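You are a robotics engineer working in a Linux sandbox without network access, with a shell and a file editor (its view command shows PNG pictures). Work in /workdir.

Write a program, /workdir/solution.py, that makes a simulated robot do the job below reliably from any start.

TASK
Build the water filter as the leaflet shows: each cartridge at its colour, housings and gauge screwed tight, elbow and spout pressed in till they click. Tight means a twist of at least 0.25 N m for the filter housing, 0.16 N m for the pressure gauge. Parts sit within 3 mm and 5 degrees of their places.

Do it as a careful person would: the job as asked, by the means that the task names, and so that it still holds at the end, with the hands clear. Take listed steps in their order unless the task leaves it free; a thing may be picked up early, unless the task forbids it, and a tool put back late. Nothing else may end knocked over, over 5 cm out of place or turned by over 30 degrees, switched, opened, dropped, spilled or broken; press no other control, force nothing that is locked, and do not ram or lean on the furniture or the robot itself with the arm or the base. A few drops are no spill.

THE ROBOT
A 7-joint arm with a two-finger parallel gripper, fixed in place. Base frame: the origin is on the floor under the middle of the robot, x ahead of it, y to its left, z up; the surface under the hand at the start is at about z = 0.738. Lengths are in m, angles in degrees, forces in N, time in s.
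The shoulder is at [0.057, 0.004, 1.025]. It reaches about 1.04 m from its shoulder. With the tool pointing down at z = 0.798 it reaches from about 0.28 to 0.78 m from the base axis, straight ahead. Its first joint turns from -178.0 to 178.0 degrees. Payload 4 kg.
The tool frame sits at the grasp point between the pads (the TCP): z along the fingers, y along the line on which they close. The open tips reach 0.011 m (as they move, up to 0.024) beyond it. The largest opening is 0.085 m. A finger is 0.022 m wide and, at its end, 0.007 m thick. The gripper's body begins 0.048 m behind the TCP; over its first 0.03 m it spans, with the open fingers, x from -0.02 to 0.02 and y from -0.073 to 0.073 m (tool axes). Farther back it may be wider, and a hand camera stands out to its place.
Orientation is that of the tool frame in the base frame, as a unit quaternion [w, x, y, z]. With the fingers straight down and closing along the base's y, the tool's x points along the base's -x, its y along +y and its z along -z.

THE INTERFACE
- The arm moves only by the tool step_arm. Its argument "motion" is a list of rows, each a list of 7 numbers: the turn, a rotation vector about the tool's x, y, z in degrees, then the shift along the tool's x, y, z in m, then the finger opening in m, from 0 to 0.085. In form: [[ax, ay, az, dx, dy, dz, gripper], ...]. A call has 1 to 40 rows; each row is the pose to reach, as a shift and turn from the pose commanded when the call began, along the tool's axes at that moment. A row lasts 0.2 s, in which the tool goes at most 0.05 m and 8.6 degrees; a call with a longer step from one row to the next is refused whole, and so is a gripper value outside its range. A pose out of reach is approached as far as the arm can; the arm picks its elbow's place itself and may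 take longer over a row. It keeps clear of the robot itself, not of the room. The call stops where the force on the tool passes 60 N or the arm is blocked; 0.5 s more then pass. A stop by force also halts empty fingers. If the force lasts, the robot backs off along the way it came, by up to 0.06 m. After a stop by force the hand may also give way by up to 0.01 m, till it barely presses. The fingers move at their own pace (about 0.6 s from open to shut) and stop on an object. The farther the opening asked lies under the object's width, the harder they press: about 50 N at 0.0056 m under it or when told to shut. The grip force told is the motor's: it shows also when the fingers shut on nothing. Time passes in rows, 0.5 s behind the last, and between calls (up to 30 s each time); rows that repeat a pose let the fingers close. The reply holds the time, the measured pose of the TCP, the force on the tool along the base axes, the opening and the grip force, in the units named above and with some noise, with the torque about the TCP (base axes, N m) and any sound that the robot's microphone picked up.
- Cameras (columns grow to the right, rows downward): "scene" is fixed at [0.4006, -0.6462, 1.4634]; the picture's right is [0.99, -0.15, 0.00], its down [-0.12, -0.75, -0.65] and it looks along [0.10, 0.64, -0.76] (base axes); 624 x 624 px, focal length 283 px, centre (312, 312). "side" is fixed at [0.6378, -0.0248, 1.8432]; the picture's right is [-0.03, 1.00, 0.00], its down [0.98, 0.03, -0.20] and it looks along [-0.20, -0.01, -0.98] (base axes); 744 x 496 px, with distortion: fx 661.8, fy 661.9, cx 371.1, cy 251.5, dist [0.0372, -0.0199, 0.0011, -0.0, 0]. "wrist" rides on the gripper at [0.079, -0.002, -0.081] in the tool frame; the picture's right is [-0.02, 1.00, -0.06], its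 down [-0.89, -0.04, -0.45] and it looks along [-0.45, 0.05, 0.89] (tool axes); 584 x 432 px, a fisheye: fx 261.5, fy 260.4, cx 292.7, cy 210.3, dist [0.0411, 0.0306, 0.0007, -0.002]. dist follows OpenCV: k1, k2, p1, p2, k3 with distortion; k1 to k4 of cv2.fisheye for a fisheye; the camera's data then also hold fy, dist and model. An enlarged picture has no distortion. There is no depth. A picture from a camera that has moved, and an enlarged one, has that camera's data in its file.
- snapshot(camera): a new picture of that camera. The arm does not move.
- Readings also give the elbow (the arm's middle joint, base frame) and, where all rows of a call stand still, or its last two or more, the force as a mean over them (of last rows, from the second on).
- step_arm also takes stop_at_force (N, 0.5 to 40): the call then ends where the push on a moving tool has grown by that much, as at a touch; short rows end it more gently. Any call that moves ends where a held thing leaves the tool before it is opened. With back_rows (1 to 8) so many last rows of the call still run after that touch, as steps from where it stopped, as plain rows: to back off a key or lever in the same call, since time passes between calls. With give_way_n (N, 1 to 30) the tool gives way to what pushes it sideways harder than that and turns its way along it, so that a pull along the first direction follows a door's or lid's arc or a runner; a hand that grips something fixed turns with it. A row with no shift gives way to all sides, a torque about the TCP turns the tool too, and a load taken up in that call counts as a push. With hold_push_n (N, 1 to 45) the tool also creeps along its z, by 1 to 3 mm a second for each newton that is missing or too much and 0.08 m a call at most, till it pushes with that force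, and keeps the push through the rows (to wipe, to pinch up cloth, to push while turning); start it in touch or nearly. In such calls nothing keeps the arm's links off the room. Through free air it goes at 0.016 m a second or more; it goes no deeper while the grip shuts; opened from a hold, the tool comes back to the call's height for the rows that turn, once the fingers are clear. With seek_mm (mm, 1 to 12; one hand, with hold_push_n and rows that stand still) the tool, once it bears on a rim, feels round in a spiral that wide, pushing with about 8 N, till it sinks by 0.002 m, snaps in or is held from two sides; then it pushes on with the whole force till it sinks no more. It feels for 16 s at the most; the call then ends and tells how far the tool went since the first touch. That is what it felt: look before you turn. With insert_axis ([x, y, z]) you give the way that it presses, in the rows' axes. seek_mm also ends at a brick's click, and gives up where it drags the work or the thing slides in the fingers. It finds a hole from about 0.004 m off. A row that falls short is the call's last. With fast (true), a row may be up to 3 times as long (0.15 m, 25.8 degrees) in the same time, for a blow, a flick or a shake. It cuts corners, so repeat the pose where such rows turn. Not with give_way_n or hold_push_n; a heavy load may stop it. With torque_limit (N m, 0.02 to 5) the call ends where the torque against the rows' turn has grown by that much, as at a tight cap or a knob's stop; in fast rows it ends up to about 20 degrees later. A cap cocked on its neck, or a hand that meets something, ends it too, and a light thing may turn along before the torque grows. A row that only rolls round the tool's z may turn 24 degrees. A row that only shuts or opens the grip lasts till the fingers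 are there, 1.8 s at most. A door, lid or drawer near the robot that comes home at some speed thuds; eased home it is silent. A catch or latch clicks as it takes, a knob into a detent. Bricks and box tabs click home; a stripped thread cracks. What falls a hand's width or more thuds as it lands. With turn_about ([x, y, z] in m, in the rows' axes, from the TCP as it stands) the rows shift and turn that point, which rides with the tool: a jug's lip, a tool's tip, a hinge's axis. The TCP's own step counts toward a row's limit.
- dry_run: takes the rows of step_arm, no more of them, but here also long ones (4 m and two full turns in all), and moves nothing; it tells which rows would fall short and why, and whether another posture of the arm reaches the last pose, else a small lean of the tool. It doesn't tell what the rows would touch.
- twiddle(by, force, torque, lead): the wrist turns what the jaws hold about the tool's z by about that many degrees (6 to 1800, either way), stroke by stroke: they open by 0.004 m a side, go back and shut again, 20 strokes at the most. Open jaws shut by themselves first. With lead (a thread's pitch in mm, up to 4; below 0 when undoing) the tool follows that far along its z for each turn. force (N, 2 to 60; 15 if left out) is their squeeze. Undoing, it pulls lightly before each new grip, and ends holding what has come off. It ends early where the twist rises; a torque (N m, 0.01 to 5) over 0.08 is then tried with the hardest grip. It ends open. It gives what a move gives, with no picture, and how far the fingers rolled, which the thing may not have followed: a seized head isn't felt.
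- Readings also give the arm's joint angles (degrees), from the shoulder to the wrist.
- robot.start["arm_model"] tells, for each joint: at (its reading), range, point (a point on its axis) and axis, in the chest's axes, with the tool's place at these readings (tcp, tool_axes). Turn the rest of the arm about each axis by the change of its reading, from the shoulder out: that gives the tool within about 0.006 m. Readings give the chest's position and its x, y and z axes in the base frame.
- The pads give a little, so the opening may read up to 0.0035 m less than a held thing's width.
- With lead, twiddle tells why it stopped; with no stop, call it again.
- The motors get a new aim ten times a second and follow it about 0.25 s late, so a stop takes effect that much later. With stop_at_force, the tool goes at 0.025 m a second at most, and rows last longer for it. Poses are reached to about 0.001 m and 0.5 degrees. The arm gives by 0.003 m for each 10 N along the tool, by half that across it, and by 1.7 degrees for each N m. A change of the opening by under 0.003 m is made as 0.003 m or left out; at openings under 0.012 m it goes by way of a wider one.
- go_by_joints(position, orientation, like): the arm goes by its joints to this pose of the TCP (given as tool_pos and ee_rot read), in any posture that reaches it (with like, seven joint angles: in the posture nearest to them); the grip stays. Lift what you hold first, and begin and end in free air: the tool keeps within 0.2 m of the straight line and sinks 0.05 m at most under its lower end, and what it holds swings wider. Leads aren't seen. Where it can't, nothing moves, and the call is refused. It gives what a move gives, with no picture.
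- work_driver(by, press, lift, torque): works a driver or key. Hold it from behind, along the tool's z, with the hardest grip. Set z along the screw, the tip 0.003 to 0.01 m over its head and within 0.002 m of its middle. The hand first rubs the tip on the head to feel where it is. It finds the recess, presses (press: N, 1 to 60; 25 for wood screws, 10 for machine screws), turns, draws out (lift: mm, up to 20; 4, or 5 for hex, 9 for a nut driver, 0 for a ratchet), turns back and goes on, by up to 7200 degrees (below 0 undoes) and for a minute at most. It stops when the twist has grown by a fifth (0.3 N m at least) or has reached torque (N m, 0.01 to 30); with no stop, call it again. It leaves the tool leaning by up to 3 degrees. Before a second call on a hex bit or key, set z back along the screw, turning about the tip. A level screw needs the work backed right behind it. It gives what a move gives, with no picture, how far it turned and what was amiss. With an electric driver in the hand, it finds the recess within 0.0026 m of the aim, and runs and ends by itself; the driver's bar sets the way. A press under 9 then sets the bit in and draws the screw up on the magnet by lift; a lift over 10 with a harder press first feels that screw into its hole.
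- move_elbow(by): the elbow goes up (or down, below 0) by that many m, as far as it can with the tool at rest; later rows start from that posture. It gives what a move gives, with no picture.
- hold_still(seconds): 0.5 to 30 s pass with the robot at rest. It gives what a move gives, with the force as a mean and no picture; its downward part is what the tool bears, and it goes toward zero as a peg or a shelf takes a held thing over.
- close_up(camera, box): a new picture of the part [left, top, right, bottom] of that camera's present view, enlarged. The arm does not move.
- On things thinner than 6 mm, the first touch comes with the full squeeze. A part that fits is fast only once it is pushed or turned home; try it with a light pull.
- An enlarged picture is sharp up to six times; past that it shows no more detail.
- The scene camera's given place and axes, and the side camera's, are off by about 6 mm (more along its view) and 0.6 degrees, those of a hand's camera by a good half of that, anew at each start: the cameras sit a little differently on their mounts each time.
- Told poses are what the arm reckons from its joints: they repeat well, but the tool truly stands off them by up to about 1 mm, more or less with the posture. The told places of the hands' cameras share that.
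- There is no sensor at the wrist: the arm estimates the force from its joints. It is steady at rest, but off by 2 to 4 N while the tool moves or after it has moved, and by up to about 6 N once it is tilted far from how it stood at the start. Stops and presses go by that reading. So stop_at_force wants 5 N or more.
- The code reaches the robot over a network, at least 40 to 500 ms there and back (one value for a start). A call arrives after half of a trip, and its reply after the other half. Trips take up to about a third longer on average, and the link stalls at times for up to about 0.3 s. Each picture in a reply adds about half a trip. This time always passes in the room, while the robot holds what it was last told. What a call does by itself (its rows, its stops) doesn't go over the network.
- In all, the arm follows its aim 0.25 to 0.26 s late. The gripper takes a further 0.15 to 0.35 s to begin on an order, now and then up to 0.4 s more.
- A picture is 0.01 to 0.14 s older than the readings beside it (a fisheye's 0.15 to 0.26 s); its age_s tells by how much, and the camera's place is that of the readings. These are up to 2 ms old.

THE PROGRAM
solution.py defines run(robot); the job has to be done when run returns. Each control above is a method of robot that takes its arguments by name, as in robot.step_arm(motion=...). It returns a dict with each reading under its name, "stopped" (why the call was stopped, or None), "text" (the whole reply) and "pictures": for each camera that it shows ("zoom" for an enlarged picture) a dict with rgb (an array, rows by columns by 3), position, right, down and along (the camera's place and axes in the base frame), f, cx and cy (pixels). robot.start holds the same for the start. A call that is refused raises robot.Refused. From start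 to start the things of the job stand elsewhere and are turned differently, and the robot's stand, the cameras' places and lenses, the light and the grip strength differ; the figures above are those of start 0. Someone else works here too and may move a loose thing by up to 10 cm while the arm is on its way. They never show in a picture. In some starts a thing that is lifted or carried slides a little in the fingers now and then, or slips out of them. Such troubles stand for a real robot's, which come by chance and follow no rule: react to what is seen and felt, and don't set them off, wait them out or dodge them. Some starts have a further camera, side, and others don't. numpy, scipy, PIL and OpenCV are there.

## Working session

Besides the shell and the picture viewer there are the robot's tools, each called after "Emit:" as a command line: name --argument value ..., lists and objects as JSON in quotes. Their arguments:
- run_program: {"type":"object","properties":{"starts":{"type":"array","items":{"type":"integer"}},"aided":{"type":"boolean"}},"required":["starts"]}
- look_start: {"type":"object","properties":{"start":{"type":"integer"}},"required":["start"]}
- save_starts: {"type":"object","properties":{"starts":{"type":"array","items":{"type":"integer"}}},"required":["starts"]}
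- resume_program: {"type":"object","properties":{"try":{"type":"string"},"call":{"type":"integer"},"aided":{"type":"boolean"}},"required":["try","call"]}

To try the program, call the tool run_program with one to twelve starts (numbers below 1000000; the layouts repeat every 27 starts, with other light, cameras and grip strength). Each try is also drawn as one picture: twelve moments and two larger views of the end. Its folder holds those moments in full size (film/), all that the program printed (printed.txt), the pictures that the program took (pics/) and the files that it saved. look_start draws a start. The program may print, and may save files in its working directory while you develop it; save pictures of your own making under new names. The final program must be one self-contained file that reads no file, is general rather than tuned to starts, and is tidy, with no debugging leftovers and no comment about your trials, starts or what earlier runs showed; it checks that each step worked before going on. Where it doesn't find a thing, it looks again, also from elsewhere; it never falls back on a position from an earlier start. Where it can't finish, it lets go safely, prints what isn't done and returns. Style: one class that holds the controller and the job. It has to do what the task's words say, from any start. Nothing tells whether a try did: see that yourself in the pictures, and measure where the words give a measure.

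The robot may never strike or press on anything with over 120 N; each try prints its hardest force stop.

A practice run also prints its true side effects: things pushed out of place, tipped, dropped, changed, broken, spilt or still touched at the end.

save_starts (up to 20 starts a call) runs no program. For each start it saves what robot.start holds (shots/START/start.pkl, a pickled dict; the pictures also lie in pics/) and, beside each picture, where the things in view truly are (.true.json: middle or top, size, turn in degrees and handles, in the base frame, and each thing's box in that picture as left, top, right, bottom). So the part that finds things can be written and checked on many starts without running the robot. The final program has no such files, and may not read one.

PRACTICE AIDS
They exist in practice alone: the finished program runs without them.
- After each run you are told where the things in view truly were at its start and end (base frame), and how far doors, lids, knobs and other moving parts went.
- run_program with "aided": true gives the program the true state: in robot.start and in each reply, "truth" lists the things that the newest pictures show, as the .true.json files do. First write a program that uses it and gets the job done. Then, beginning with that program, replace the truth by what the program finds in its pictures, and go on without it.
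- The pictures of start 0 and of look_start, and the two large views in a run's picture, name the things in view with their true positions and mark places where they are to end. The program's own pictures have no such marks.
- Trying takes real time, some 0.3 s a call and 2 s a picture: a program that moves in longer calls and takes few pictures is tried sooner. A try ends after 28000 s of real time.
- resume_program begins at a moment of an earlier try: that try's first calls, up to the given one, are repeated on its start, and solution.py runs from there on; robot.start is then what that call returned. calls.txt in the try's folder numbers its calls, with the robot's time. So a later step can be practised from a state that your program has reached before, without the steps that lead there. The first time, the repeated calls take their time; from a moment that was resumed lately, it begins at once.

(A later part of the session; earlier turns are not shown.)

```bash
            touched = self.feel(tool @ shift(3.5 * MM * Z))
            if self.way_to(tool)[5] > 3 * MM:
                raise RuntimeError("the fingers met something on their way to the ring")
            tool = tool @ shift((-self.way_to(tool)[5] - 0.7 * MM) * touched * Z)
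        elif self.feel(tool) and self.way_to(tool)[5] > 2 * MM:
            raise RuntimeError(f"the fingers met something on their way to the {part.kind}")
        self.align(tool)

    def shut_on(self, part, grip):
        self.set_fingers(0)
        if not grip.width * 0.75 - 2 * MM < self.gap < grip.width + 4 * MM:
            raise RuntimeError(f"the fingers missed the {part.kind}")

    def take(self, part, grip):
        self.reach_for(part, grip)
        self.shut_on(part, grip)
        self.things = [thing for thing in self.things if thing is not part]
        self.held = changed(part, pose=inverse(grip.local), width=grip.width)
        self.move(shift(0.035 * Z) @ self.tool, pace=0.008)
        self.measure_load()

    def release(self):
        """Opens the fingers a little and draws them back."""
        self.held = None
        self.set_fingers(max(self.gap + 0.01, 0.014))
        self.move(self.tool @ shift(-STAND_OFF * Z), pace=0.01)

    def hover(self, berths):
        """Carries the held part over the best berth until it and the base are seen to be as planned."""
        for attempt in range(4):
            plan = self.plan_put(self.held, inverse(self.held.pose), self.held.width, berths())
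            if plan.cost == np.inf:
                break
            self.travel(plan.joints)
            seat = plan.berth.seat
            if seat and not self.refit([self.picture(apply(self.base.pose, self.base.shape.cloud))], self.base,
                                       (3, 3, 0.7, 0.1, 0.1, 2), (8, 5, 3, 2, 1.5, 1)):
                self.find_base(5 * attempt)
                continue
            self.measure_load()
            berth = self.seat_berth(seat) if seat else plan.berth
            over, tool = self.tool_at(berth, inverse(self.held.pose), self.held.width, plan.bearing)
            if norm(self.way_to(over)[:3]) < 6 and norm(self.way_to(over)[3:]) < 0.012:
                self.align(over)
                return berth, tool
        raise RuntimeError(f"the {self.held.kind} can't be put down as it is held")

    def put(self, berths):
        """Puts the held part down in the best of the berths and lets go; gives the part as it is then."""
        berth, tool = self.hover(berths)
        for offset in [0 * Z, *(radius * MM * CIRCLE[k] for radius in (1.2, 2.4) for k in range(0, 48, 8))]:
            self.feel(shift(offset - 3 * MM * Z) @ tool)
            short = self.tool[2, 3] - tool[2, 3]
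            if short < 2.5 * MM or berth.rim == self.table:
                break
            self.align(shift((short + 3 * MM) * Z) @ tool)
        else:
            raise RuntimeError(f"the {self.held.kind} doesn't go in")
        self.align(shift(offset + (short + 0.4 * MM) * Z) @ tool)
        part = self.load()
        part.pose[2, 3] = berth.pose[2, 3]
        self.things.append(part)
        self.release()
        if not self.glance(part, (2, 2, 2, 3, 3, 15)):
            self.examine(part)
        return part

    def offset_from(self, seat, part):
        """How far a part is from home: sideways and upward (mm), and its lean and turn (degrees)."""
        local = inverse(self.spot_on(self.base, seat.at, SEATED[seat.kind][1])) @ part.pose
        return Record(aside=norm(local[:2, 3]) / MM, above=local[2, 3] / MM, lean=angle(local[:3, 2], Z),
                      turn=heading(local[:, 0]) * (part.kind not in ROUND))

    def sits_in(self, seat, part):
        off, (first, home) = self.offset_from(seat, part), SEATED[seat.kind]
        return off.aside < 4 and off.above < first - home + 4 and off.lean < (5 if first == home else 14)

    def roll(self, degrees, pace, **options):
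        """Rolls the tool about its axis; tells whether that was stopped."""
        count = min(40, int(abs(degrees) / pace) + 1)
        return self.step(np.linspace(0, (0, 0, degrees, 0, 0, 0), count + 1)[1:], **options)

    def tighten(self, twist):
        """Turns on in small steps; tells whether the twist, measured at rest, reached the one asked for."""
        for _ in range(10):
            if self.reading["torque"][2] - self.idle_torque > twist and self.reading["stopped"] is None:
                return True
            self.roll(2, 1)
        return False

    def screw(self, part):
        """Screws a seated part down, stroke by stroke, until it is tight."""
        grip = self.plan_twist(part, [-220])
        self.reach_for(part, grip)
        start, turned = self.tool, 0
        while turned < 2000:
            self.shut_on(part, grip)
            self.idle_torque = self.reading["torque"][2]
            stopped = self.roll(-grip.turn, 10, hold_push_n=5, torque_limit=0.8 * TWIST[part.kind])
            if stopped and self.tighten(TWIST[part.kind]):
                part.pose = shift((self.tool - start)[:3, 3]) @ part.pose
                self.release()
                return
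            rolled = (heading((inverse(start) @ self.tool)[:, 0]) + 10) % 360 - 10
            turned += max(rolled, 10)
            height = self.tool[2, 3] - start[2, 3]
            self.set_fingers(grip.width + 0.008)
            self.roll(-rolled, 23)
            self.align(shift(height * Z) @ start)
        raise RuntimeError(f"the {part.kind} doesn't get tight")

    def press(self, part, seat):
        """Turns a seated part the right way and presses it in until it clicks."""
        for _ in range(5):
            off = self.offset_from(seat, part).turn
            grip = self.plan_twist(part, [-off, 360 * np.sign(off) - off] if part.kind == "elbow" else [-off])
            self.reach_for(part, grip)
            self.shut_on(part, grip)
            left = wrap(off + grip.turn)
            upright = self.spot_on(self.base, seat.at, SEATED[seat.kind][1]) @ shift(self.offset_from(seat, part).above * MM * Z)
            for degrees in np.linspace(off, off + grip.turn, int(abs(grip.turn) / 30) + 2):
                self.move(upright @ turn(Z, degrees) @ grip.local)
            part.pose = upright @ turn(Z, left)
            if abs(left) < 1:
                break
            self.release()
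        else:
            raise RuntimeError(f"the {part.kind} can't be turned the right way")
        self.pause()
        idle = self.reading["force"][2]
        for _ in range(30):
            self.step([np.r_[0, 0, 0, -MM * self.tool[2, :3]]])
            clicked = "heard" in self.reading
            if clicked or self.reading["force"][2] - idle > 52:
                break
        push = max(0, self.reading["force"][2] - idle)
        self.step([np.r_[0, 0, 0, 0.3 * MM * push * self.tool[2, :3]]])
        self.release()
        if not clicked:
            raise RuntimeError(f"the {part.kind} didn't click")

    # ------------------------------------------------------------------ the steps

    def seat_for(self, part, views=None):
        """The open seat that a part sits in, or else the next one that it belongs in."""
        seats = self.open_seats(part.kind)
        if part.kind == "cartridge":
            return min(seats, key=lambda seat: norm(seat.colour - part.colour))
        return next((seat for seat in seats if self.offset_from(seat, part).aside < 30), seats[0])

    def mount_next(self, kind):
        """Mounts the part of this kind that is easiest to get at."""
        parts = self.things_of(kind)
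        if not parts:
            raise RuntimeError(f"no {kind} is in sight")
        part = min(parts, key=lambda part: 0 if len(parts) == 1 or self.sits_in(self.seat_for(part), part)
                   else self.plan_transfer(part, [self.seat_berth(self.seat_for(part))]).cost)
        self.examine(part)
        seat = self.seat_for(part)

        def berths():
            return [self.seat_berth(seat), *self.side_berths(part)]

        for _ in range(5):
            if self.sits_in(seat, part):
                break
            grip = self.plan_transfer(part, berths())
            if grip.cost == np.inf:
                raise RuntimeError(f"the {kind} can't be gripped where it lies")
            self.take(part, grip)
            part = self.put(berths)
        else:
            raise RuntimeError(f"the {kind} doesn't stay in its seat")
        if kind in TWIST:
            self.screw(part)
        elif kind in PORTS:
            self.press(part, seat)
        self.confirm(part, seat)

    def confirm(self, part, seat):
        """Checks that a part is home, and from then on counts it as a piece of the base."""
        if part.kind not in ("ring", "cartridge"):
            part.pose = self.spot_on(self.base, seat.at, SEATED[seat.kind][1])
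            self.examine(part)
            self.refit([self.picture(apply(self.base.pose, self.base.shape.cloud))], self.base,
                       (5, 5, 0.7, 0.1, 0.1, 3), (12, 8, 5, 3, 2, 1.5, 1))
        off = self.offset_from(seat, part)
        if max(off.aside, abs(off.above)) > 3 or off.lean > 5 or abs(off.turn) > 3.5:
            raise RuntimeError(f"the {part.kind} isn't home")
        seat.part = inverse(self.base.pose) @ part.pose
        self.things = [thing for thing in self.things if thing is not part]
        size = MM * self.base.scale
        mounted = [(None, apply(seat.part, corners * size) / size)
                   for seat in self.seats if seat.part is not None for _, corners in SHAPES[seat.kind]]
        self.base.shape = make_shape(SHAPES["base"] + mounted, self.base.scale)

    def let_go(self):
        """Leaves the hand empty and clear of things; a part that it carries is first set down."""
        try:
            if self.held:
                self.move(shift(0.04 * Z) @ self.tool)
                self.put(lambda: self.side_berths(self.held))
        except (RuntimeError, self.robot.Refused) as trouble:
            print(f"While setting a part down: {trouble}")
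        if not self.held:
            self.release()

    def go_home(self):
        """Takes the hand high over the table, with the elbow up."""
        home = shift((0.42, 0, self.table + 0.41))
        if self.base:
            self.travel(easiest_posture([home @ turn(X, 180)])[0])
        else:
            self.move(shift(home[:3, 3] - self.tool[:3, 3]) @ self.tool, pace=0.04)
            self.swing(easiest_posture([home @ turn(X, 180)])[0])

    def build(self):
        setbacks, surveyed = 0, False
        self.go_home()
        for kind in PARTS:
            tries = 0
            while self.open_seats(kind) and tries < 5:
                try:
                    if not surveyed:
                        self.survey(setbacks)
                        surveyed = True
                    self.mount_next(kind)
                    tries = 0
                except (RuntimeError, self.robot.Refused) as trouble:
                    print(f"Looking again: {trouble}")
                    setbacks, tries, surveyed = setbacks + 1, tries + 1, False
                    self.let_go()
            if self.open_seats(kind):
                break
        self.go_home()
        missing = [seat.kind for seat in self.seats if seat.part is None]
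        print(f"Not done: {', '.join(missing)}" if missing else "The filter is built.")


def run(robot):
    FilterBuilder(robot).build()
E
python - <<'E'
s=open('/workdir/src/d_job.py').read()
s=s.replace("and not seat.part]","and seat.part is None]").replace("if not seat.part):","if seat.part is None):").replace("def seat_for(self, part, views=None)","def seat_for(self, part)")
s=s.replace('''            if kind == "ring":
                self.note_rest()
''','''            if kind == "ring":
                self.note_rest()
        for cartridge in self.things_of("cartridge"):
            cartridge.colour = colour_of(best_views(views, cartridge, 3), cartridge)
''')
s=s.replace('''            raise RuntimeError(f"the {part.kind} isn't where it was seen")
''','''            raise RuntimeError(f"the {part.kind} isn't where it was seen")
        part.colour = colour_of(views, part)
''')
open('/workdir/src/d_job.py','w').write(s)
s=open('/workdir/src/b_vision.py').read()
s=s.replace('''    shown = sample(view.free, pixels) > 0.99
    for other in others:
        if (norm(np.cross(middle_of(other) - world, unit(eye - world))) < other.shape.radius).any():
            back = inverse(other.pose)
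            shown &= (pierce(other.shape, apply(back, world), apply(back, eye), MM) < 3 * MM).all(1)
''','''    shown = (sample(view.free, pixels) > 0.99) & ~is_hidden(world, eye, others)
''')
s=s.replace('''def match_edges(''','''def is_hidden(points, eye, things):
    hidden = np.zeros(len(points), bool)
    for thing in things:
        if (norm(np.cross(middle_of(thing) - points, unit(eye - points))) < thing.shape.radius).any():
            back = inverse(thing.pose)
            hidden |= (pierce(thing.shape, apply(back, points), apply(back, eye), 0.5 * MM) > 3 * MM).any(1)
    return hidden


def match_edges(''')
s+='''

def colour_of(views, part):
    return colour_at(views, apply(part.pose, 0.7 * part.shape.skin + 0.3 * part.shape.middle))
'''
open('/workdir/src/b_vision.py','w').write(s)
E
cat > dev/tail.py <<'E'


# ---- dev logging
import pickle,time,traceback
LOG=open('log.txt','w');OV=[];FITS=[];DEV=Record(truth=[],job=None,n=0)
np.set_printoptions(precision=1,suppress=True,linewidth=200,floatmode='fixed')
def log(*a): print(f"{DEV.job.reading['time_s']:6.1f}" if DEV.job else '',*a,file=LOG,flush=True)
class Spy:
    def __init__(s,r): s._r=r;s.start=r.start;s.Refused=r.Refused
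    def __getattr__(s,n):
        def f(**k):
            try: r=getattr(s._r,n)(**k)
            except s.Refused as e: log('   REFUSED',n,e,k.get('like') and np.array(k['like']));raise
            if r.get('truth') and n in('snapshot','close_up'): DEV.truth=r['truth']
            if n in('snapshot','close_up'): DEV.n+=1;DEV.raw=next(iter(r['pictures'].values()))
            elif n!='hold_still' or r.get('heard'):
                m=k.get('motion');o={a:b for a,b in k.items() if a not in('motion','position','orientation','like')}
                print(f"{r['time_s']:6.1f}     .{n[:4]}",(np.array(m[-1])*[1,1,1,1e3,1e3,1e3,1e3]) if m else np.array(r['joint angles']).astype(int),o or '','p',np.array(r['tool_pos'])*1e3,'F',np.array(r['force']),'Tz',r['torque'][2],'g',round(r['finger_gap']*1e3,1),'HEARD '+str(r['heard']) if r.get('heard') else '',('STOP '+r['stopped'][:60]) if r['stopped'] else '','SHORT' if 'out of reach' in r['text'] else '',file=LOG,flush=True)
            return r
        return f
_mv=make_view
def make_view(p,tool,gap,mount):
    v=_mv(p,tool,gap,mount);v.raw=p;v.n=DEV.n;v.tool=tool;v.gap=gap;return v
def terr(t):
    c=[x for x in DEV.truth if t.kind in x['name']]
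    if not c: return ''
    x=min(c,key=lambda x:norm(middle_of(t)-x['centre']));m=middle_of(t) if t.kind!='base' else apply(t.pose,Z*.0298*t.scale)
    return f"err {(m-x['centre'])*1e3} tilt {angle(t.pose[:3,2],Z):.1f}/{x['tilt']}"+(f" yaw {heading(t.pose[:,0]):.1f}/{x['yaw']}" if t.kind not in ROUND else '')
def overlay(view,t,others,text,crop=260):
    P=project(view,apply(t.pose,t.shape.skin)).clip(0,view.free.shape[::-1]);c=(P.min(0)+P.max(0))/2;h=max(np.ptp(P,axis=0).max()*.62,20);o=c-h;k=crop/(2*h)
    im=cv2.warpAffine(cv2.GaussianBlur(view.raw['rgb'],(0,0),max(.3,.35/k)),np.array([[k,0,-o[0]*k],[0,k,-o[1]*k]]),(crop,crop),flags=cv2.INTER_CUBIC)
    m=match_edges(view,t,.0015,others)
    if m:
        for p,off,s in zip(project(view,apply(t.pose,m.points)),m.offset,m.strength):
            cv2.circle(im,tuple(((p-o)*k*8).astype(int).tolist()),6,(0,255,0) if s*np.exp(-.5*(off/max(.6,.0005/m.size))**2)>.4 else (255,0,255),-1,cv2.LINE_AA,3)
    for w,col in((3,(0,0,0)),(1,(255,255,0))): cv2.putText(im,f'{len(OV)} {text}',(3,14),0,.45,col,w)
    OV.append(cv2.imencode('.jpg',im)[1]);return len(OV)-1
def slim(t): return (t.kind,t.pose.copy(),t.scale)
def rec(tag,views,before,after,others):
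    sc=fit(views,after,(1,1,1,1,1,1),(),others).score;d=inverse(before.pose)@after.pose
    i=[overlay(v,after,others,f'{tag} {sc:.2f}') for v in views][0]
    FITS.append(dict(i=i,tag=tag,views=[(v.n,v.pose,v.tool,v.gap) for v in views],before=slim(before),after=slim(after),others=[slim(o) for o in others],seats=[(s.kind,s.part) for s in DEV.job.seats],truth=DEV.truth))
    log(f'  #{i} {tag} {after.kind} sc {sc:.2f} moved',(middle_of(after)-middle_of(before))*1e3,rotation_vector(d),terr(after))
class Dev(FilterBuilder):
    def picture(s,*a,**k):
        s.lastview=super().picture(*a,**k);return s.lastview
    def refit(s,views,thing,*a,**k):
        b=changed(thing);ok=super().refit(views,thing,*a,**k);rec('refit' if ok else 'FAILED',views,b,thing,s.obstacles(but=thing)+([s.load()] if s.held else []));return ok
    def measure_load(s,*a,**k):
        b=s.held.pose;r=super().measure_load(*a,**k);rec('load',[s.lastview],changed(s.held,pose=s.tool@b),s.load(),[]);return r
    def calibrate(s,v):
        super().calibrate(v);log('calibrate',len(v),f'{s.base.score:.2f} s {s.base.scale:.3f}',s.mount[:3,3]*1e3,rotation_vector(s.mount)*10,terr(s.base))
    def take_stock(s,*a,**k):
        t=time.process_time();super().take_stock(*a,**k);log('stock',f'{time.process_time()-t:.0f}s',' '.join(f'{t.kind[:4]}:{t.hint:.2f}/{t.score:.2f}@{(middle_of(t)*1e3).astype(int)}t{angle(t.pose[:3,2],Z):.0f}' for t in s.things));s.dump('stock')
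    def plan_transfer(s,part,berths):
        t=time.process_time();g=super().plan_transfer(part,berths);log(' plan',part.kind,len(berths),f'{g.cost:.1f}',getattr(g,'lean',''),getattr(g,'roll',''),f'{time.process_time()-t:.1f}s');return g
    def plan_twist(s,part,turns):
        s.dump('twist');t=time.process_time();g=super().plan_twist(part,turns);log(' twist',part.kind,np.array(turns),f'{g.turn:.0f} cost {g.cost:.1f}',g.lean,g.joints.astype(int),f'{time.process_time()-t:.1f}s');return g
    def dump(s,tag): FITS.append(dict(tag=tag,t=s.reading['time_s'],things=[slim(t) for t in s.obstacles()],seats=[(x.kind,x.part) for x in s.seats],camera=s.camera,table=s.table,area=s.table_area,reading={k:v for k,v in s.reading.items() if k not in('pictures','truth')}))
    def confirm(s,part,seat):
        try: super().confirm(part,seat)
        finally: log('CONFIRM',part.kind,seat.at,{k:round(float(v),1) for k,v in vars(s.offset_from(seat,part)).items()},seat.part is not None)
    def let_go(s):
        log('SETBACK',traceback.format_exc().splitlines()[-1],'<',' '.join(l.split()[-1] for l in traceback.format_exc().splitlines() if l.startswith('  File')));s.dump('setback')
        DEV.setbacks=getattr(DEV,'setbacks',0)+1
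        if DEV.setbacks>MAXSET: raise SystemError('enough')
        super().let_go()
    def mount_next(s,kind):
        if kind==STOP: raise SystemError('stop')
        log('== next',kind);s.dump('next');super().mount_next(kind)
def run(robot):
    j=DEV.job=Dev(Spy(robot))
    j.seats=[x for i,x in enumerate(j.seats) if i not in SKIP]
    try: j.build()
    except SystemError as e: print(e)
    except Exception: log(traceback.format_exc());print(traceback.format_exc()[-600:])
    finally: pickle.dump((OV,FITS),open('dev.pkl','wb'));log('end cpu',round(time.process_time()))
E
cat > mk <<'E'
#!/bin/bash
# ./mk            -> final ; ./mk dev 'MAXSET=2;STOP="cartridge";SKIP=()'
cd /workdir; cat src/[a-d]_*.py > solution.py
if [ "$1" = dev ]; then cat dev/tail.py >> solution.py; echo "MAXSET=99;STOP=None;SKIP=()" >> solution.py; echo "$2" >> solution.py; fi
python -c "import ast;ast.parse(open('solution.py').read())"
E
cat > ov.py <<'E'
# ov.py RUN_GLOB [first last] -> /tmp/a.png
import sys,glob,pickle,cv2
from mont import mont
ims=[]
for a in sys.argv[1:]:
    s,*r=a.split(':');d=sorted(glob.glob(f'/workdir/runs/*_start{s}' if '_' not in s else f'/workdir/runs/{s}'))[-1];O=pickle.load(open(d+'/dev.pkl','rb'))[0]
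    if r: O=O[int(r[0]):int(r[-1])+1 or None]
    ims+=[cv2.imdecode(o,1) for o in O]
mont(ims,min(7,len(ims)),'/tmp/a.png')
E
cat > lg <<'E'
#!/bin/bash
# lg START [all|from to]
d=$(ls -d /workdir/runs/*_start$1 | tail -1)
if [ -z "$2" ]; then grep -v '     \.' $d/log.txt | cut -c1-330; else awk -v a=$2 -v b=$3 '$1+0>=a && $1+0<=b' $d/log.txt | sed 's/  */ /g; s/stop_at_force/saf/' | cut -c1-230; fi
E
chmod +x mk lg
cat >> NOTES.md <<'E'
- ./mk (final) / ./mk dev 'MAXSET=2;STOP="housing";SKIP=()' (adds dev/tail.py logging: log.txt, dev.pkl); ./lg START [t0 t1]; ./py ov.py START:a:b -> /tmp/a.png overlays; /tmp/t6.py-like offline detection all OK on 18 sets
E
cat > /tmp/t13.py <<'E'
from dv import *
exec(open('/workdir/src/d_job.py').read())
def mk(s):
    P,T,st=load(s);b,m=cal(s);sv=[V(v,m) for v in P if v['tag']=='survey']
    j=FilterBuilder(Record(start=st));j.base=b;j.mount=m;j.table=b.pose[2,3]
    j.take_stock(sv,("leaflet", "block", "housing", "cartridge", "ring", "elbow", "spout", "gauge"))
    j.table_area=cv2.convexHull(np.vstack([apply(t.pose,t.shape.cloud) for t in j.obstacles()])[:,:2].astype(np.float32))
    for seat in j.open_seats("cartridge"):
        label = box((-10, 0, 10), (-2, 2), (0,)) + LABELS[BOSSES.index(seat.at)]
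        seat.colour = colour_at([V(v,m) for v in P if v['tag']=='base'], apply(b.pose, label * MM * b.scale))
    bad=[t.kind for t in j.things if min([norm(middle_of(t)-x['centre']) for x in T if t.kind in x['name']]+[9])>.012]
    col=[(min(T,key=lambda x:norm(middle_of(t)-x['centre']))['name'][:1],j.seat_for(t).at[0],np.sort([norm(x.colour-t.colour) for x in j.open_seats('cartridge')])[:2].round(1).tolist()) for t in j.things_of('cartridge')]
    for t in j.things: t.matches=None
    j.lens=j.robot=None;j.reading={k:v for k,v in st.items() if k!='pictures'}
    pickle.dump(vars(j),open(f'/workdir/dev/world{s}.pkl','wb'));return f'{s} {bad} {sorted(col)}'
print('\n'.join(pmap(mk,NEW+OLD)))
E
./py /tmp/t13.py
cat > dev/plan_test.py <<'E'
from dv import *
exec(open('/workdir/src/d_job.py').read())
def go(s):
    j=FilterBuilder.__new__(FilterBuilder);vars(j).update(pickle.load(open(f'/workdir/dev/world{s}.pkl','rb')));out=f'{s:2d}';t0=time.time()
    j.examine=lambda p:None;j.refit=lambda *a:None;j.picture=lambda *a:None
    for kind in PARTS:
        out+=' '+kind[:2].upper()
        while j.open_seats(kind) and j.things_of(kind):
            g,part=min(((j.plan_transfer(p,[j.seat_berth(j.seat_for(p))]),p) for p in j.things_of(kind)),key=lambda x:x[0].cost);seat=j.seat_for(part)
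            for k in range(4):
                B=[j.seat_berth(seat)]+j.side_berths(part);g=j.plan_transfer(part,B)
                if g.cost==np.inf: out+=' FAIL';break
                p=j.plan_put(part,g.local,g.width,B);out+=f" {g.lean}{'u' if g.roll else ''}:{g.cost:.0f}"
                part.pose=p.berth.pose@turn(Z,p.bearing-heading(g.local[:,1]))
                if p.berth.seat: break
                out+=f'>{angle(part.pose[:3,2],Z):.0f}'
            if kind not in('ring','cartridge') and j.sits_in(seat,part):
                try:
                    for k in range(4):
                        off=j.offset_from(seat,part).turn;g=j.plan_twist(part,[-220] if kind in ROUND else [-off,360*np.sign(off)-off][:1+(kind=='elbow')]);out+=f'({g.turn:.0f})';part.pose=part.pose@turn(Z,g.turn)
                        if abs(j.offset_from(seat,part).turn)<1: break
                except RuntimeError: out+='(NOROOM)'
            part.pose=j.spot_on(j.base,seat.at,SEATED[kind][1]);j.confirm(part,seat)
    return out+f' {time.time()-t0:.0f}s'
print('\n'.join(pmap(go,list(map(int,sys.argv[1:])) or NEW+OLD)))
E
time ./py dev/plan_test.py
```

```text
4 [] [('b', 0, [0.30000001192092896, 1.399999976158142]), ('o', 100, [0.4000000059604645, 1.100000023841858]), ('w', -100, [0.30000001192092896, 0.800000011920929])]
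5 [] [('b', 0, [0.30000001192092896, 1.5]), ('o', 100, [0.5, 1.2000000476837158]), ('w', -100, [0.4000000059604645, 0.800000011920929])]
7 [] [('b', 0, [0.30000001192092896, 1.399999976158142]), ('o', 100, [0.5, 1.100000023841858]), ('w', -100, [0.30000001192092896, 0.800000011920929])]
9 [] [('b', 0, [0.4000000059604645, 1.399999976158142]), ('o', 100, [0.5, 1.2000000476837158]), ('w', -100, [0.4000000059604645, 0.699999988079071])]
10 [] [('b', 0, [0.30000001192092896, 1.399999976158142]), ('o', 100, [0.4000000059604645, 1.2999999523162842]), ('w', -100, [0.30000001192092896, 0.800000011920929])]
15 [] [('b', 0, [0.30000001192092896, 1.399999976158142]), ('o', 100, [0.6000000238418579, 1.100000023841858]), ('w', -100, [0.4000000059604645, 0.699999988079071])]
16 [] [('b', 0, [0.30000001192092896, 1.399999976158142]), ('o', 100, [0.30000001192092896, 1.100000023841858]), ('w', -100, [0.4000000059604645, 0.699999988079071])]
18 [] [('b', 0, [0.4000000059604645, 1.399999976158142]), ('o', 100, [0.4000000059604645, 1.2999999523162842]), ('w', -100, [0.30000001192092896, 0.800000011920929])]
20 [] [('b', 0, [0.30000001192092896, 1.399999976158142]), ('o', 100, [0.5, 1.0]), ('w', -100, [0.30000001192092896, 0.8999999761581421])]
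22 [] [('b', 0, [0.30000001192092896, 1.399999976158142]), ('o', 100, [0.5, 1.2000000476837158]), ('w', -100, [0.5, 0.699999988079071])]
23 [] [('b', 0, [0.30000001192092896, 1.399999976158142]), ('o', 100, [0.30000001192092896, 1.100000023841858]), ('w', -100, [0.30000001192092896, 0.8999999761581421])]
24 [] [('b', 0, [0.20000000298023224, 1.2000000476837158]), ('o', 100, [0.4000000059604645, 1.2999999523162842]), ('w', -100, [0.20000000298023224, 0.8999999761581421])]
1 ['leaflet'] [('b', 0, [0.30000001192092896, 1.399999976158142]), ('o', 100, [0.6000000238418579, 1.2000000476837158]), ('w', -100, [0.4000000059604645, 0.699999988079071])]
2 [] [('b', 0, [0.30000001192092896, 1.399999976158142]), ('o', 100, [0.5, 1.100000023841858]), ('w', -100, [0.4000000059604645, 0.699999988079071])]
3 [] [('b', 0, [0.30000001192092896, 1.2999999523162842]), ('o', 100, [0.6000000238418579, 1.100000023841858]), ('w', -100, [0.5, 0.6000000238418579])]
8 [] [('b', 0, [0.4000000059604645, 1.5]), ('o', 100, [0.5, 1.2000000476837158]), ('w', -100, [0.30000001192092896, 0.8999999761581421])]
13 [] [('b', 0, [0.30000001192092896, 1.399999976158142]), ('o', 100, [0.20000000298023224, 1.2000000476837158]), ('w', -100, [0.5, 0.699999988079071])]
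17 [] [('b', 0, [0.30000001192092896, 1.399999976158142]), ('o', 100, [0.5, 1.2000000476837158]), ('w', -100, [0.5, 0.699999988079071])]
 4 RI 0:3 0:3 0:3 CA 0u:0 15:0 30:1 HO 60:2(-220) 75:2(-220) 90:3(-220) GA 0:1(-115) EL 60:4(-128) SP 0:0(0) 42s
 5 RI 0:4 FAIL FAIL CA 0:0 15:0 30:1 HO 0u:0(-220) 60:2(-220) 75:3(-220) GA 0:0(-220) EL 45u:3(-69) SP 25:1(0) 43s
 7 RI FAIL FAIL FAIL CA 0:0 15:0 30:1 HO 45u:2(-220) 75:2(-220) 75u:3(-220) GA 0u:1(-201) EL 45u:4(92)(18) SP 0u:0(0) 41s
 9 RI 0:3 0:3 0u:3 CA 0u:0 15:0 30:1 HO 60u:3(-220) 60:2(-220) 75u:2(-220) GA 30:1(-96) EL 60:4(-145) SP 0:0(-0) 38s
10 RI FAIL FAIL FAIL CA 0u:0 30:1 30:1 HO 75:2(-220) 90u:3(-220) 90:3(-220) GA FAIL EL 75:4(-53) SP 0u:0(0) 29s
15 RI 0:4 0:4 FAIL CA 0:0 15:0 30:1 HO 60u:2(-220) 60:2(-220) 90u:3(-220) GA 0:0(-67) EL 45u:4(-115) SP 0:1(0) 40s
16 RI 0u:3 0:3 0u:3 CA 0u:0 0u:0 30:1 HO 60:2(-220) 60u:2(-220) 90:3(-220) GA 0:0(-191) EL 60:4(-70) SP 0u:0(0) 42s
18 RI 0:3 0:3 0:3 CA 0u:0 0:0 15:0 HO 45u:2(-220) 60:2(-220) 20u:3(-220) GA FAIL EL 45u:4(122)(19) SP 0:0(-0) 39s
20 RI 0:3 0:4 FAIL CA 0:0 0u:0 15:0 HO 45u:2(-220) 60:2(-220) 75u:3(-220) GA 120u:10>90 75:3(-163) EL 75:5(156) SP 25u:1(-0) 38s
22 RI 0:3 0u:3 0u:3 CA 0u:0 15:0 15:1 HO 35u:2(-220) 45u:2(-220) 75:2(-220) GA FAIL EL 60u:4(-84) SP 25u:1(-30) 40s
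23 RI FAIL FAIL FAIL CA 0:0 0u:0 15:0 HO 0u:0(-220) 60u:2(-220) 60u:3(-220) GA 0:1(-105) EL 75:6(-145) SP 25u:1(0) 45s
24 RI 0:3 0:3 0:3 CA 0u:0 15:0 30:1 HO 75:2(-220) 60:2(-220) 90:3(-220) GA 120u:11>90 60u:2(-115) EL 45u:3(8) SP 0:0(0) 39s
 1 RI 0:3 0:4 0:4 CA 0:0 0u:0 0:1 HO 45u:2(-220) 90u:3(-220) 45u:2(-220) GA FAIL EL FAIL SP 25:1(0) 41s
 2 RI 0:3 0:3 0u:3 CA 0:0 15:0 15:1 HO 45u:2(-220) 60:2(-220) 75:3(-220) GA 45u:2(-201) EL 45u:4(104)(28)(-78)(78) SP 0:0(-0) 45s
 3 RI FAIL FAIL FAIL CA 0:0 15:0 30:1 HO 60u:2(-220) 75u:3(-220) FAIL GA 0:0(-220) EL 60:5(-70) SP 0u:0(0) 31s
 8 RI 0:3 0:3 0:3 CA 0:0 15:0 15:0 HO 0u:0(-220) 45u:2(-220) 35u:2(-220) GA 30:2(-191) EL 60u:4(-69) SP 0:1(-0) 40s
13 RI 0:3 0u:4 0:4 CA 0:0 0u:0 0:0 HO 20:1(-220) 45u:2(-220) 45:2(-220) GA 0u:0(-201) EL FAIL SP 0:0(-0) 49s
17 RI 0u:3 0u:3 0u:3 CA 0u:0 0:0 15:0 HO 45:2(-220) 45u:2(-220) 75:4(-220) GA 0:1(-124) EL FAIL SP 0:0(0) 43s
real	6m9.329s
user	11m58.567s
sys	0m1.541s
```

```bash
cd /workdir && wc -l src/*.py && cat src/a_shapes.py
```

```text
  195 src/a_shapes.py
  296 src/b_vision.py
  149 src/c_plan.py
  716 src/d_job.py
 1356 total
"""Assembles the three-stage water filter.

Every thing is modelled as a few convex solids. The same solids serve as outlines to find it in the
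pictures of the wrist camera and as obstacles when grips and paths are chosen.
"""
from functools import lru_cache
from itertools import islice, product
from types import SimpleNamespace as Record

import cv2
import numpy as np
from scipy.spatial.transform import Rotation

MM = 0.001
X, Y, Z = np.eye(3)
SHOULDER = np.array([0.06, 0, 1.025])


# ---------------------------------------------------------------------------------------------- poses

def turn(axis, degrees):
    """The 4 x 4 pose that turns about an axis through the origin."""
    pose = np.eye(4)
    pose[:3, :3] = cv2.Rodrigues(np.asarray(axis, float) * np.radians(degrees))[0]
    return pose


def shift(vector):
    pose = np.eye(4)
    pose[:3, 3] = vector
    return pose


def inverse(pose):
    return np.linalg.inv(pose)


def apply(pose, points):
    return np.asarray(points) @ pose[:3, :3].T + pose[:3, 3]


def norm(vectors):
    return np.linalg.norm(vectors, axis=-1)


def unit(vectors):
    return vectors / (norm(vectors)[..., None] + 1e-12)


def angle(a, b):
    return np.degrees(np.arccos(np.clip(unit(a) @ unit(b), -1, 1)))


def heading(vector):
    return np.degrees(np.arctan2(vector[1], vector[0]))


def wrap(degrees):
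    return (degrees + 180) % 360 - 180


def rotation_vector(pose):
    return Rotation.from_matrix(pose[:3, :3]).as_rotvec(degrees=True)


def changed(record, **fields):
    return Record(**{**vars(record), **fields})


# ---------------------------------------------------------------------------------------------- shapes

# Every solid is bounded by planes with these normals; the last is that of the leaflet's page.
FACES = np.array([(turn(Z, a) @ turn(Y, e))[:3, 0] for a in range(0, 360, 15) for e in (-45, 0, 45)]
                 + [Z, -Z, -turn(X, -30)[:3, 1]])
CIRCLE = np.array([turn(Z, a)[:3, 0] for a in np.arange(0, 360, 7.5)])


def lathe(*profile, at=(0, 0)):
    """Corner points of a round solid from its (radius, height) pairs."""
    return np.vstack([radius * CIRCLE + (*at, height) for radius, height in profile])


def box(xs, ys, zs):
    return np.array(list(product(xs, ys, zs)), float)


def rod(start, end, radius, across):
    """Corner points of a cylinder that juts 1 mm past both ends; `across` is any direction square to it."""
    along = unit(np.subtract(end, start))
    rim = radius * CIRCLE[::3, :2] @ [across, np.cross(along, across)]
    return np.vstack([rim + start - along, rim + end + along])


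# Nominal sizes in mm. The whole kit is larger or smaller by one factor, which is measured on the base.
BOSSES = [(-100, 35), (0, 35), (100, 35)]
LABELS = [(x, -3, 34.2) for x, _ in BOSSES]
PORTS = {"elbow": (-128, -45.2), "gauge": (-50, -45.2), "spout": (128, -45.2)}
PLATE_TOP, PORT_TOP, BLOCK_TOP, REST_TOP = 34, 51, 26, 17
BLOCK_HOLES = [(0, -85), (0, 0), (0, 85)]
NECK = [(0, 0, 57), (0, 0, 129.5), (0, -4.8, 142.6), (0, -17, 151), (0, -29, 153), (0, -45.4, 151.8),
        (0, -54.5, 143.6), (0, -56, 130), (0, -56, 118.5)]

# Each solid has a material; a solid without one is an obstacle whose outline isn't looked for.
SHAPES = {
    "base": [("plate", box((-159.5, 159.5), (-74.8, 74.8), (5.5, 32.2)))]
    + [(None, lathe((24.1, PLATE_TOP), (24.1, 49), (22.4, PORT_TOP), at=at)) for at in BOSSES]
    + [(None, lathe((5.5, PORT_TOP), (4.3, 59.5), at=at)) for at in BOSSES]
    + [("hole", lathe((20.2, PORT_TOP), at=at)) for at in BOSSES]
    + [("label", box((x - 17, x + 17), (y - 4.5, y + 4.5), (z,))) for x, y, z in LABELS]
    + [(material, lathe((11.1, 35.5), (11.1, 51.5), at=at))
       for material, at in zip(("blue", "brass", None), PORTS.values())]
    + [("hole", lathe((radius, PORT_TOP), at=at)) for radius, at in zip((5.4, 5.1, 4.8), PORTS.values())],
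    "ring": [("red", lathe((27.5, 0), (28.9, 1), (28.9, 3), (27.5, 4))), ("not red", lathe((24.4, 2)))],
    "cartridge": [("core", lathe((17.3, 0), (18.9, 1.3), (18.9, 98.7), (17.3, 100))),
                  ("hole", lathe((6.5, 0.7))), ("hole", lathe((6.5, 99.3)))],
    "housing": [("collar", lathe((28.3, 0), (28.3, 18))), (None, lathe((26.8, 18), (26.8, 102))),
                ("blue", lathe((26.8, 102), (26.8, 109.2), (20.8, 115))),
                ("blue", box((-19.5, 19.5), (-5.6, 5.6), (114, 130)))],
    "gauge": [("steel", lathe((18, 22.8), (20, 24.8), (20, 38.4))), ("dial", lathe((19.9, 38.4))),
              ("hole", lathe((1.8, 40))), ("back", lathe((18, 22.8))),
              ("brass", lathe((4.2, 0), (4.2, 14))), ("brass", lathe((8.2, 13), (8.2, 22.8)))],
    "elbow": [("blue", lathe((8.75, 15.5), (8.75, 41.8), (6, 44.6))), ("blue", lathe((4.5, 0), (4.5, 17))),
              ("blue", rod((-6, 0, 34.5), (-31, 0, 34.5), 4.3, Y))],
    "spout": [("steel", lathe((9, 17), (9, 57), (6, 59))), ("steel", lathe((4.4, 0), (4.4, 19)))]
    + [("steel", rod(a, b, 4.45, X)) for a, b in zip(NECK, NECK[1:])],
    "block": [("wood", box((-30, 30), (-115, 115), (0, BLOCK_TOP)))]
    + [("hole", lathe((5.7, BLOCK_TOP), at=at)) for at in BLOCK_HOLES],
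    "rest": [(None, box((-135, 135), (-21, 21), (0, REST_TOP - 2)))],
    "leaflet": [("paper", np.array([(x, y, z) for x in (-210, 210) for y, z in ((-96, 0), (57, 265))], float)),
                (None, np.array([(x, y, z) for x in (-210, 210) for y, z in ((-96, 0), (57, 265), (96, 0))], float))],
}

PARTS = {"ring": 3, "cartridge": 3, "housing": 3, "gauge": 1, "elbow": 1, "spout": 1}
ROUND = ("ring", "cartridge", "housing", "gauge")

# How a material's edge shows: the picture's channel and the sign of the step inward (0 for either).
EDGES = {"blue": ("blue", 1), "collar": ("blue", 1), "brass": ("blue", -1), "red": ("red", 1),
         "not red": ("red", -1), "hole": ("light", -1), "dial": ("light", 1)}
EDGES_FROM_ABOVE = {**EDGES, "steel": ("light", 1), "back": ("light", 1)}
ANY_EDGE = ("rgb", 0)


def make_shape(solids, scale):
    corners = [points * MM * scale for _, points in solids]
    cloud = np.vstack(corners)
    middle = (cloud.min(0) + cloud.max(0)) / 2
    skin = [np.linspace(*np.split(points[::4 if len(points) > 8 else 1], 2), 6).reshape(-1, 3) for points in corners]
    return Record(materials=[material for material, _ in solids], corners=corners, cloud=cloud, skin=np.vstack(skin),
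                  planes=np.array([(points @ FACES.T).max(0) for points in corners]),
                  middle=middle, half=cloud.max(0) - middle, radius=norm(cloud - middle).max())


@lru_cache(maxsize=None)
def shape_of(kind, scale):
    return make_shape(SHAPES[kind], scale)


def make_thing(kind, pose, scale):
    scale = 1.0 if kind == "leaflet" else scale
    return Record(kind=kind, pose=pose, scale=scale, shape=shape_of(kind, scale), score=0.0, hint=0.6)


def middle_of(thing):
    return apply(thing.pose, thing.shape.middle)


def distance_to(thing, points):
    """How far each point lies outside the thing; below zero inside it."""
    heights = apply(inverse(thing.pose), points) @ FACES.T
    return np.min([(heights - planes).max(-1) for planes in thing.shape.planes], axis=0)


def pierce(shape, points, eye, margin):
    """For the lines from points to an eye, how far along each one leaves each solid; -inf where it misses."""
    slope = (unit(eye - points) @ FACES.T + 1e-9).astype(np.float32)[:, None]
    reach = (shape.planes + margin - (points @ FACES.T)[:, None]).astype(np.float32) / slope
    enters = np.where(slope < 0, reach, -np.inf).max(-1)
    leaves = np.where(slope > 0, reach, np.inf).min(-1)
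    return np.where(enters < leaves, leaves, -np.inf)


def tip_reach(gap):
    """How far the finger tips stand beyond the TCP at an opening."""
    return np.sqrt(0.05715 ** 2 - (gap / 2 - 0.00585) ** 2) - 0.0335


def finger_solids(gap):
    """Corner points, in the tool frame, of the parts of the gripper that the wrist camera sees."""
    half, tip = gap / 2 / MM, tip_reach(gap) / MM
    joint = box((-13.5, 13.5), (half + 1, half + 31), (tip - 57, tip - 38))
    finger = [box((-11, 11), (half, half + 7.5), (tip - 38, tip)),
              np.vstack([box((-8, 8), (half + 7, half + 13), (tip - 38, tip - 22)), joint]),
              np.vstack([joint, box((-19.5, 19.5), (5, 72), (-95, -72))])]
    palm = box((-38, 38), (-42, 42), (-110, -70))
    return [points * (1, side, 1) * MM for points in finger for side in (1, -1)] + [palm * MM]
```

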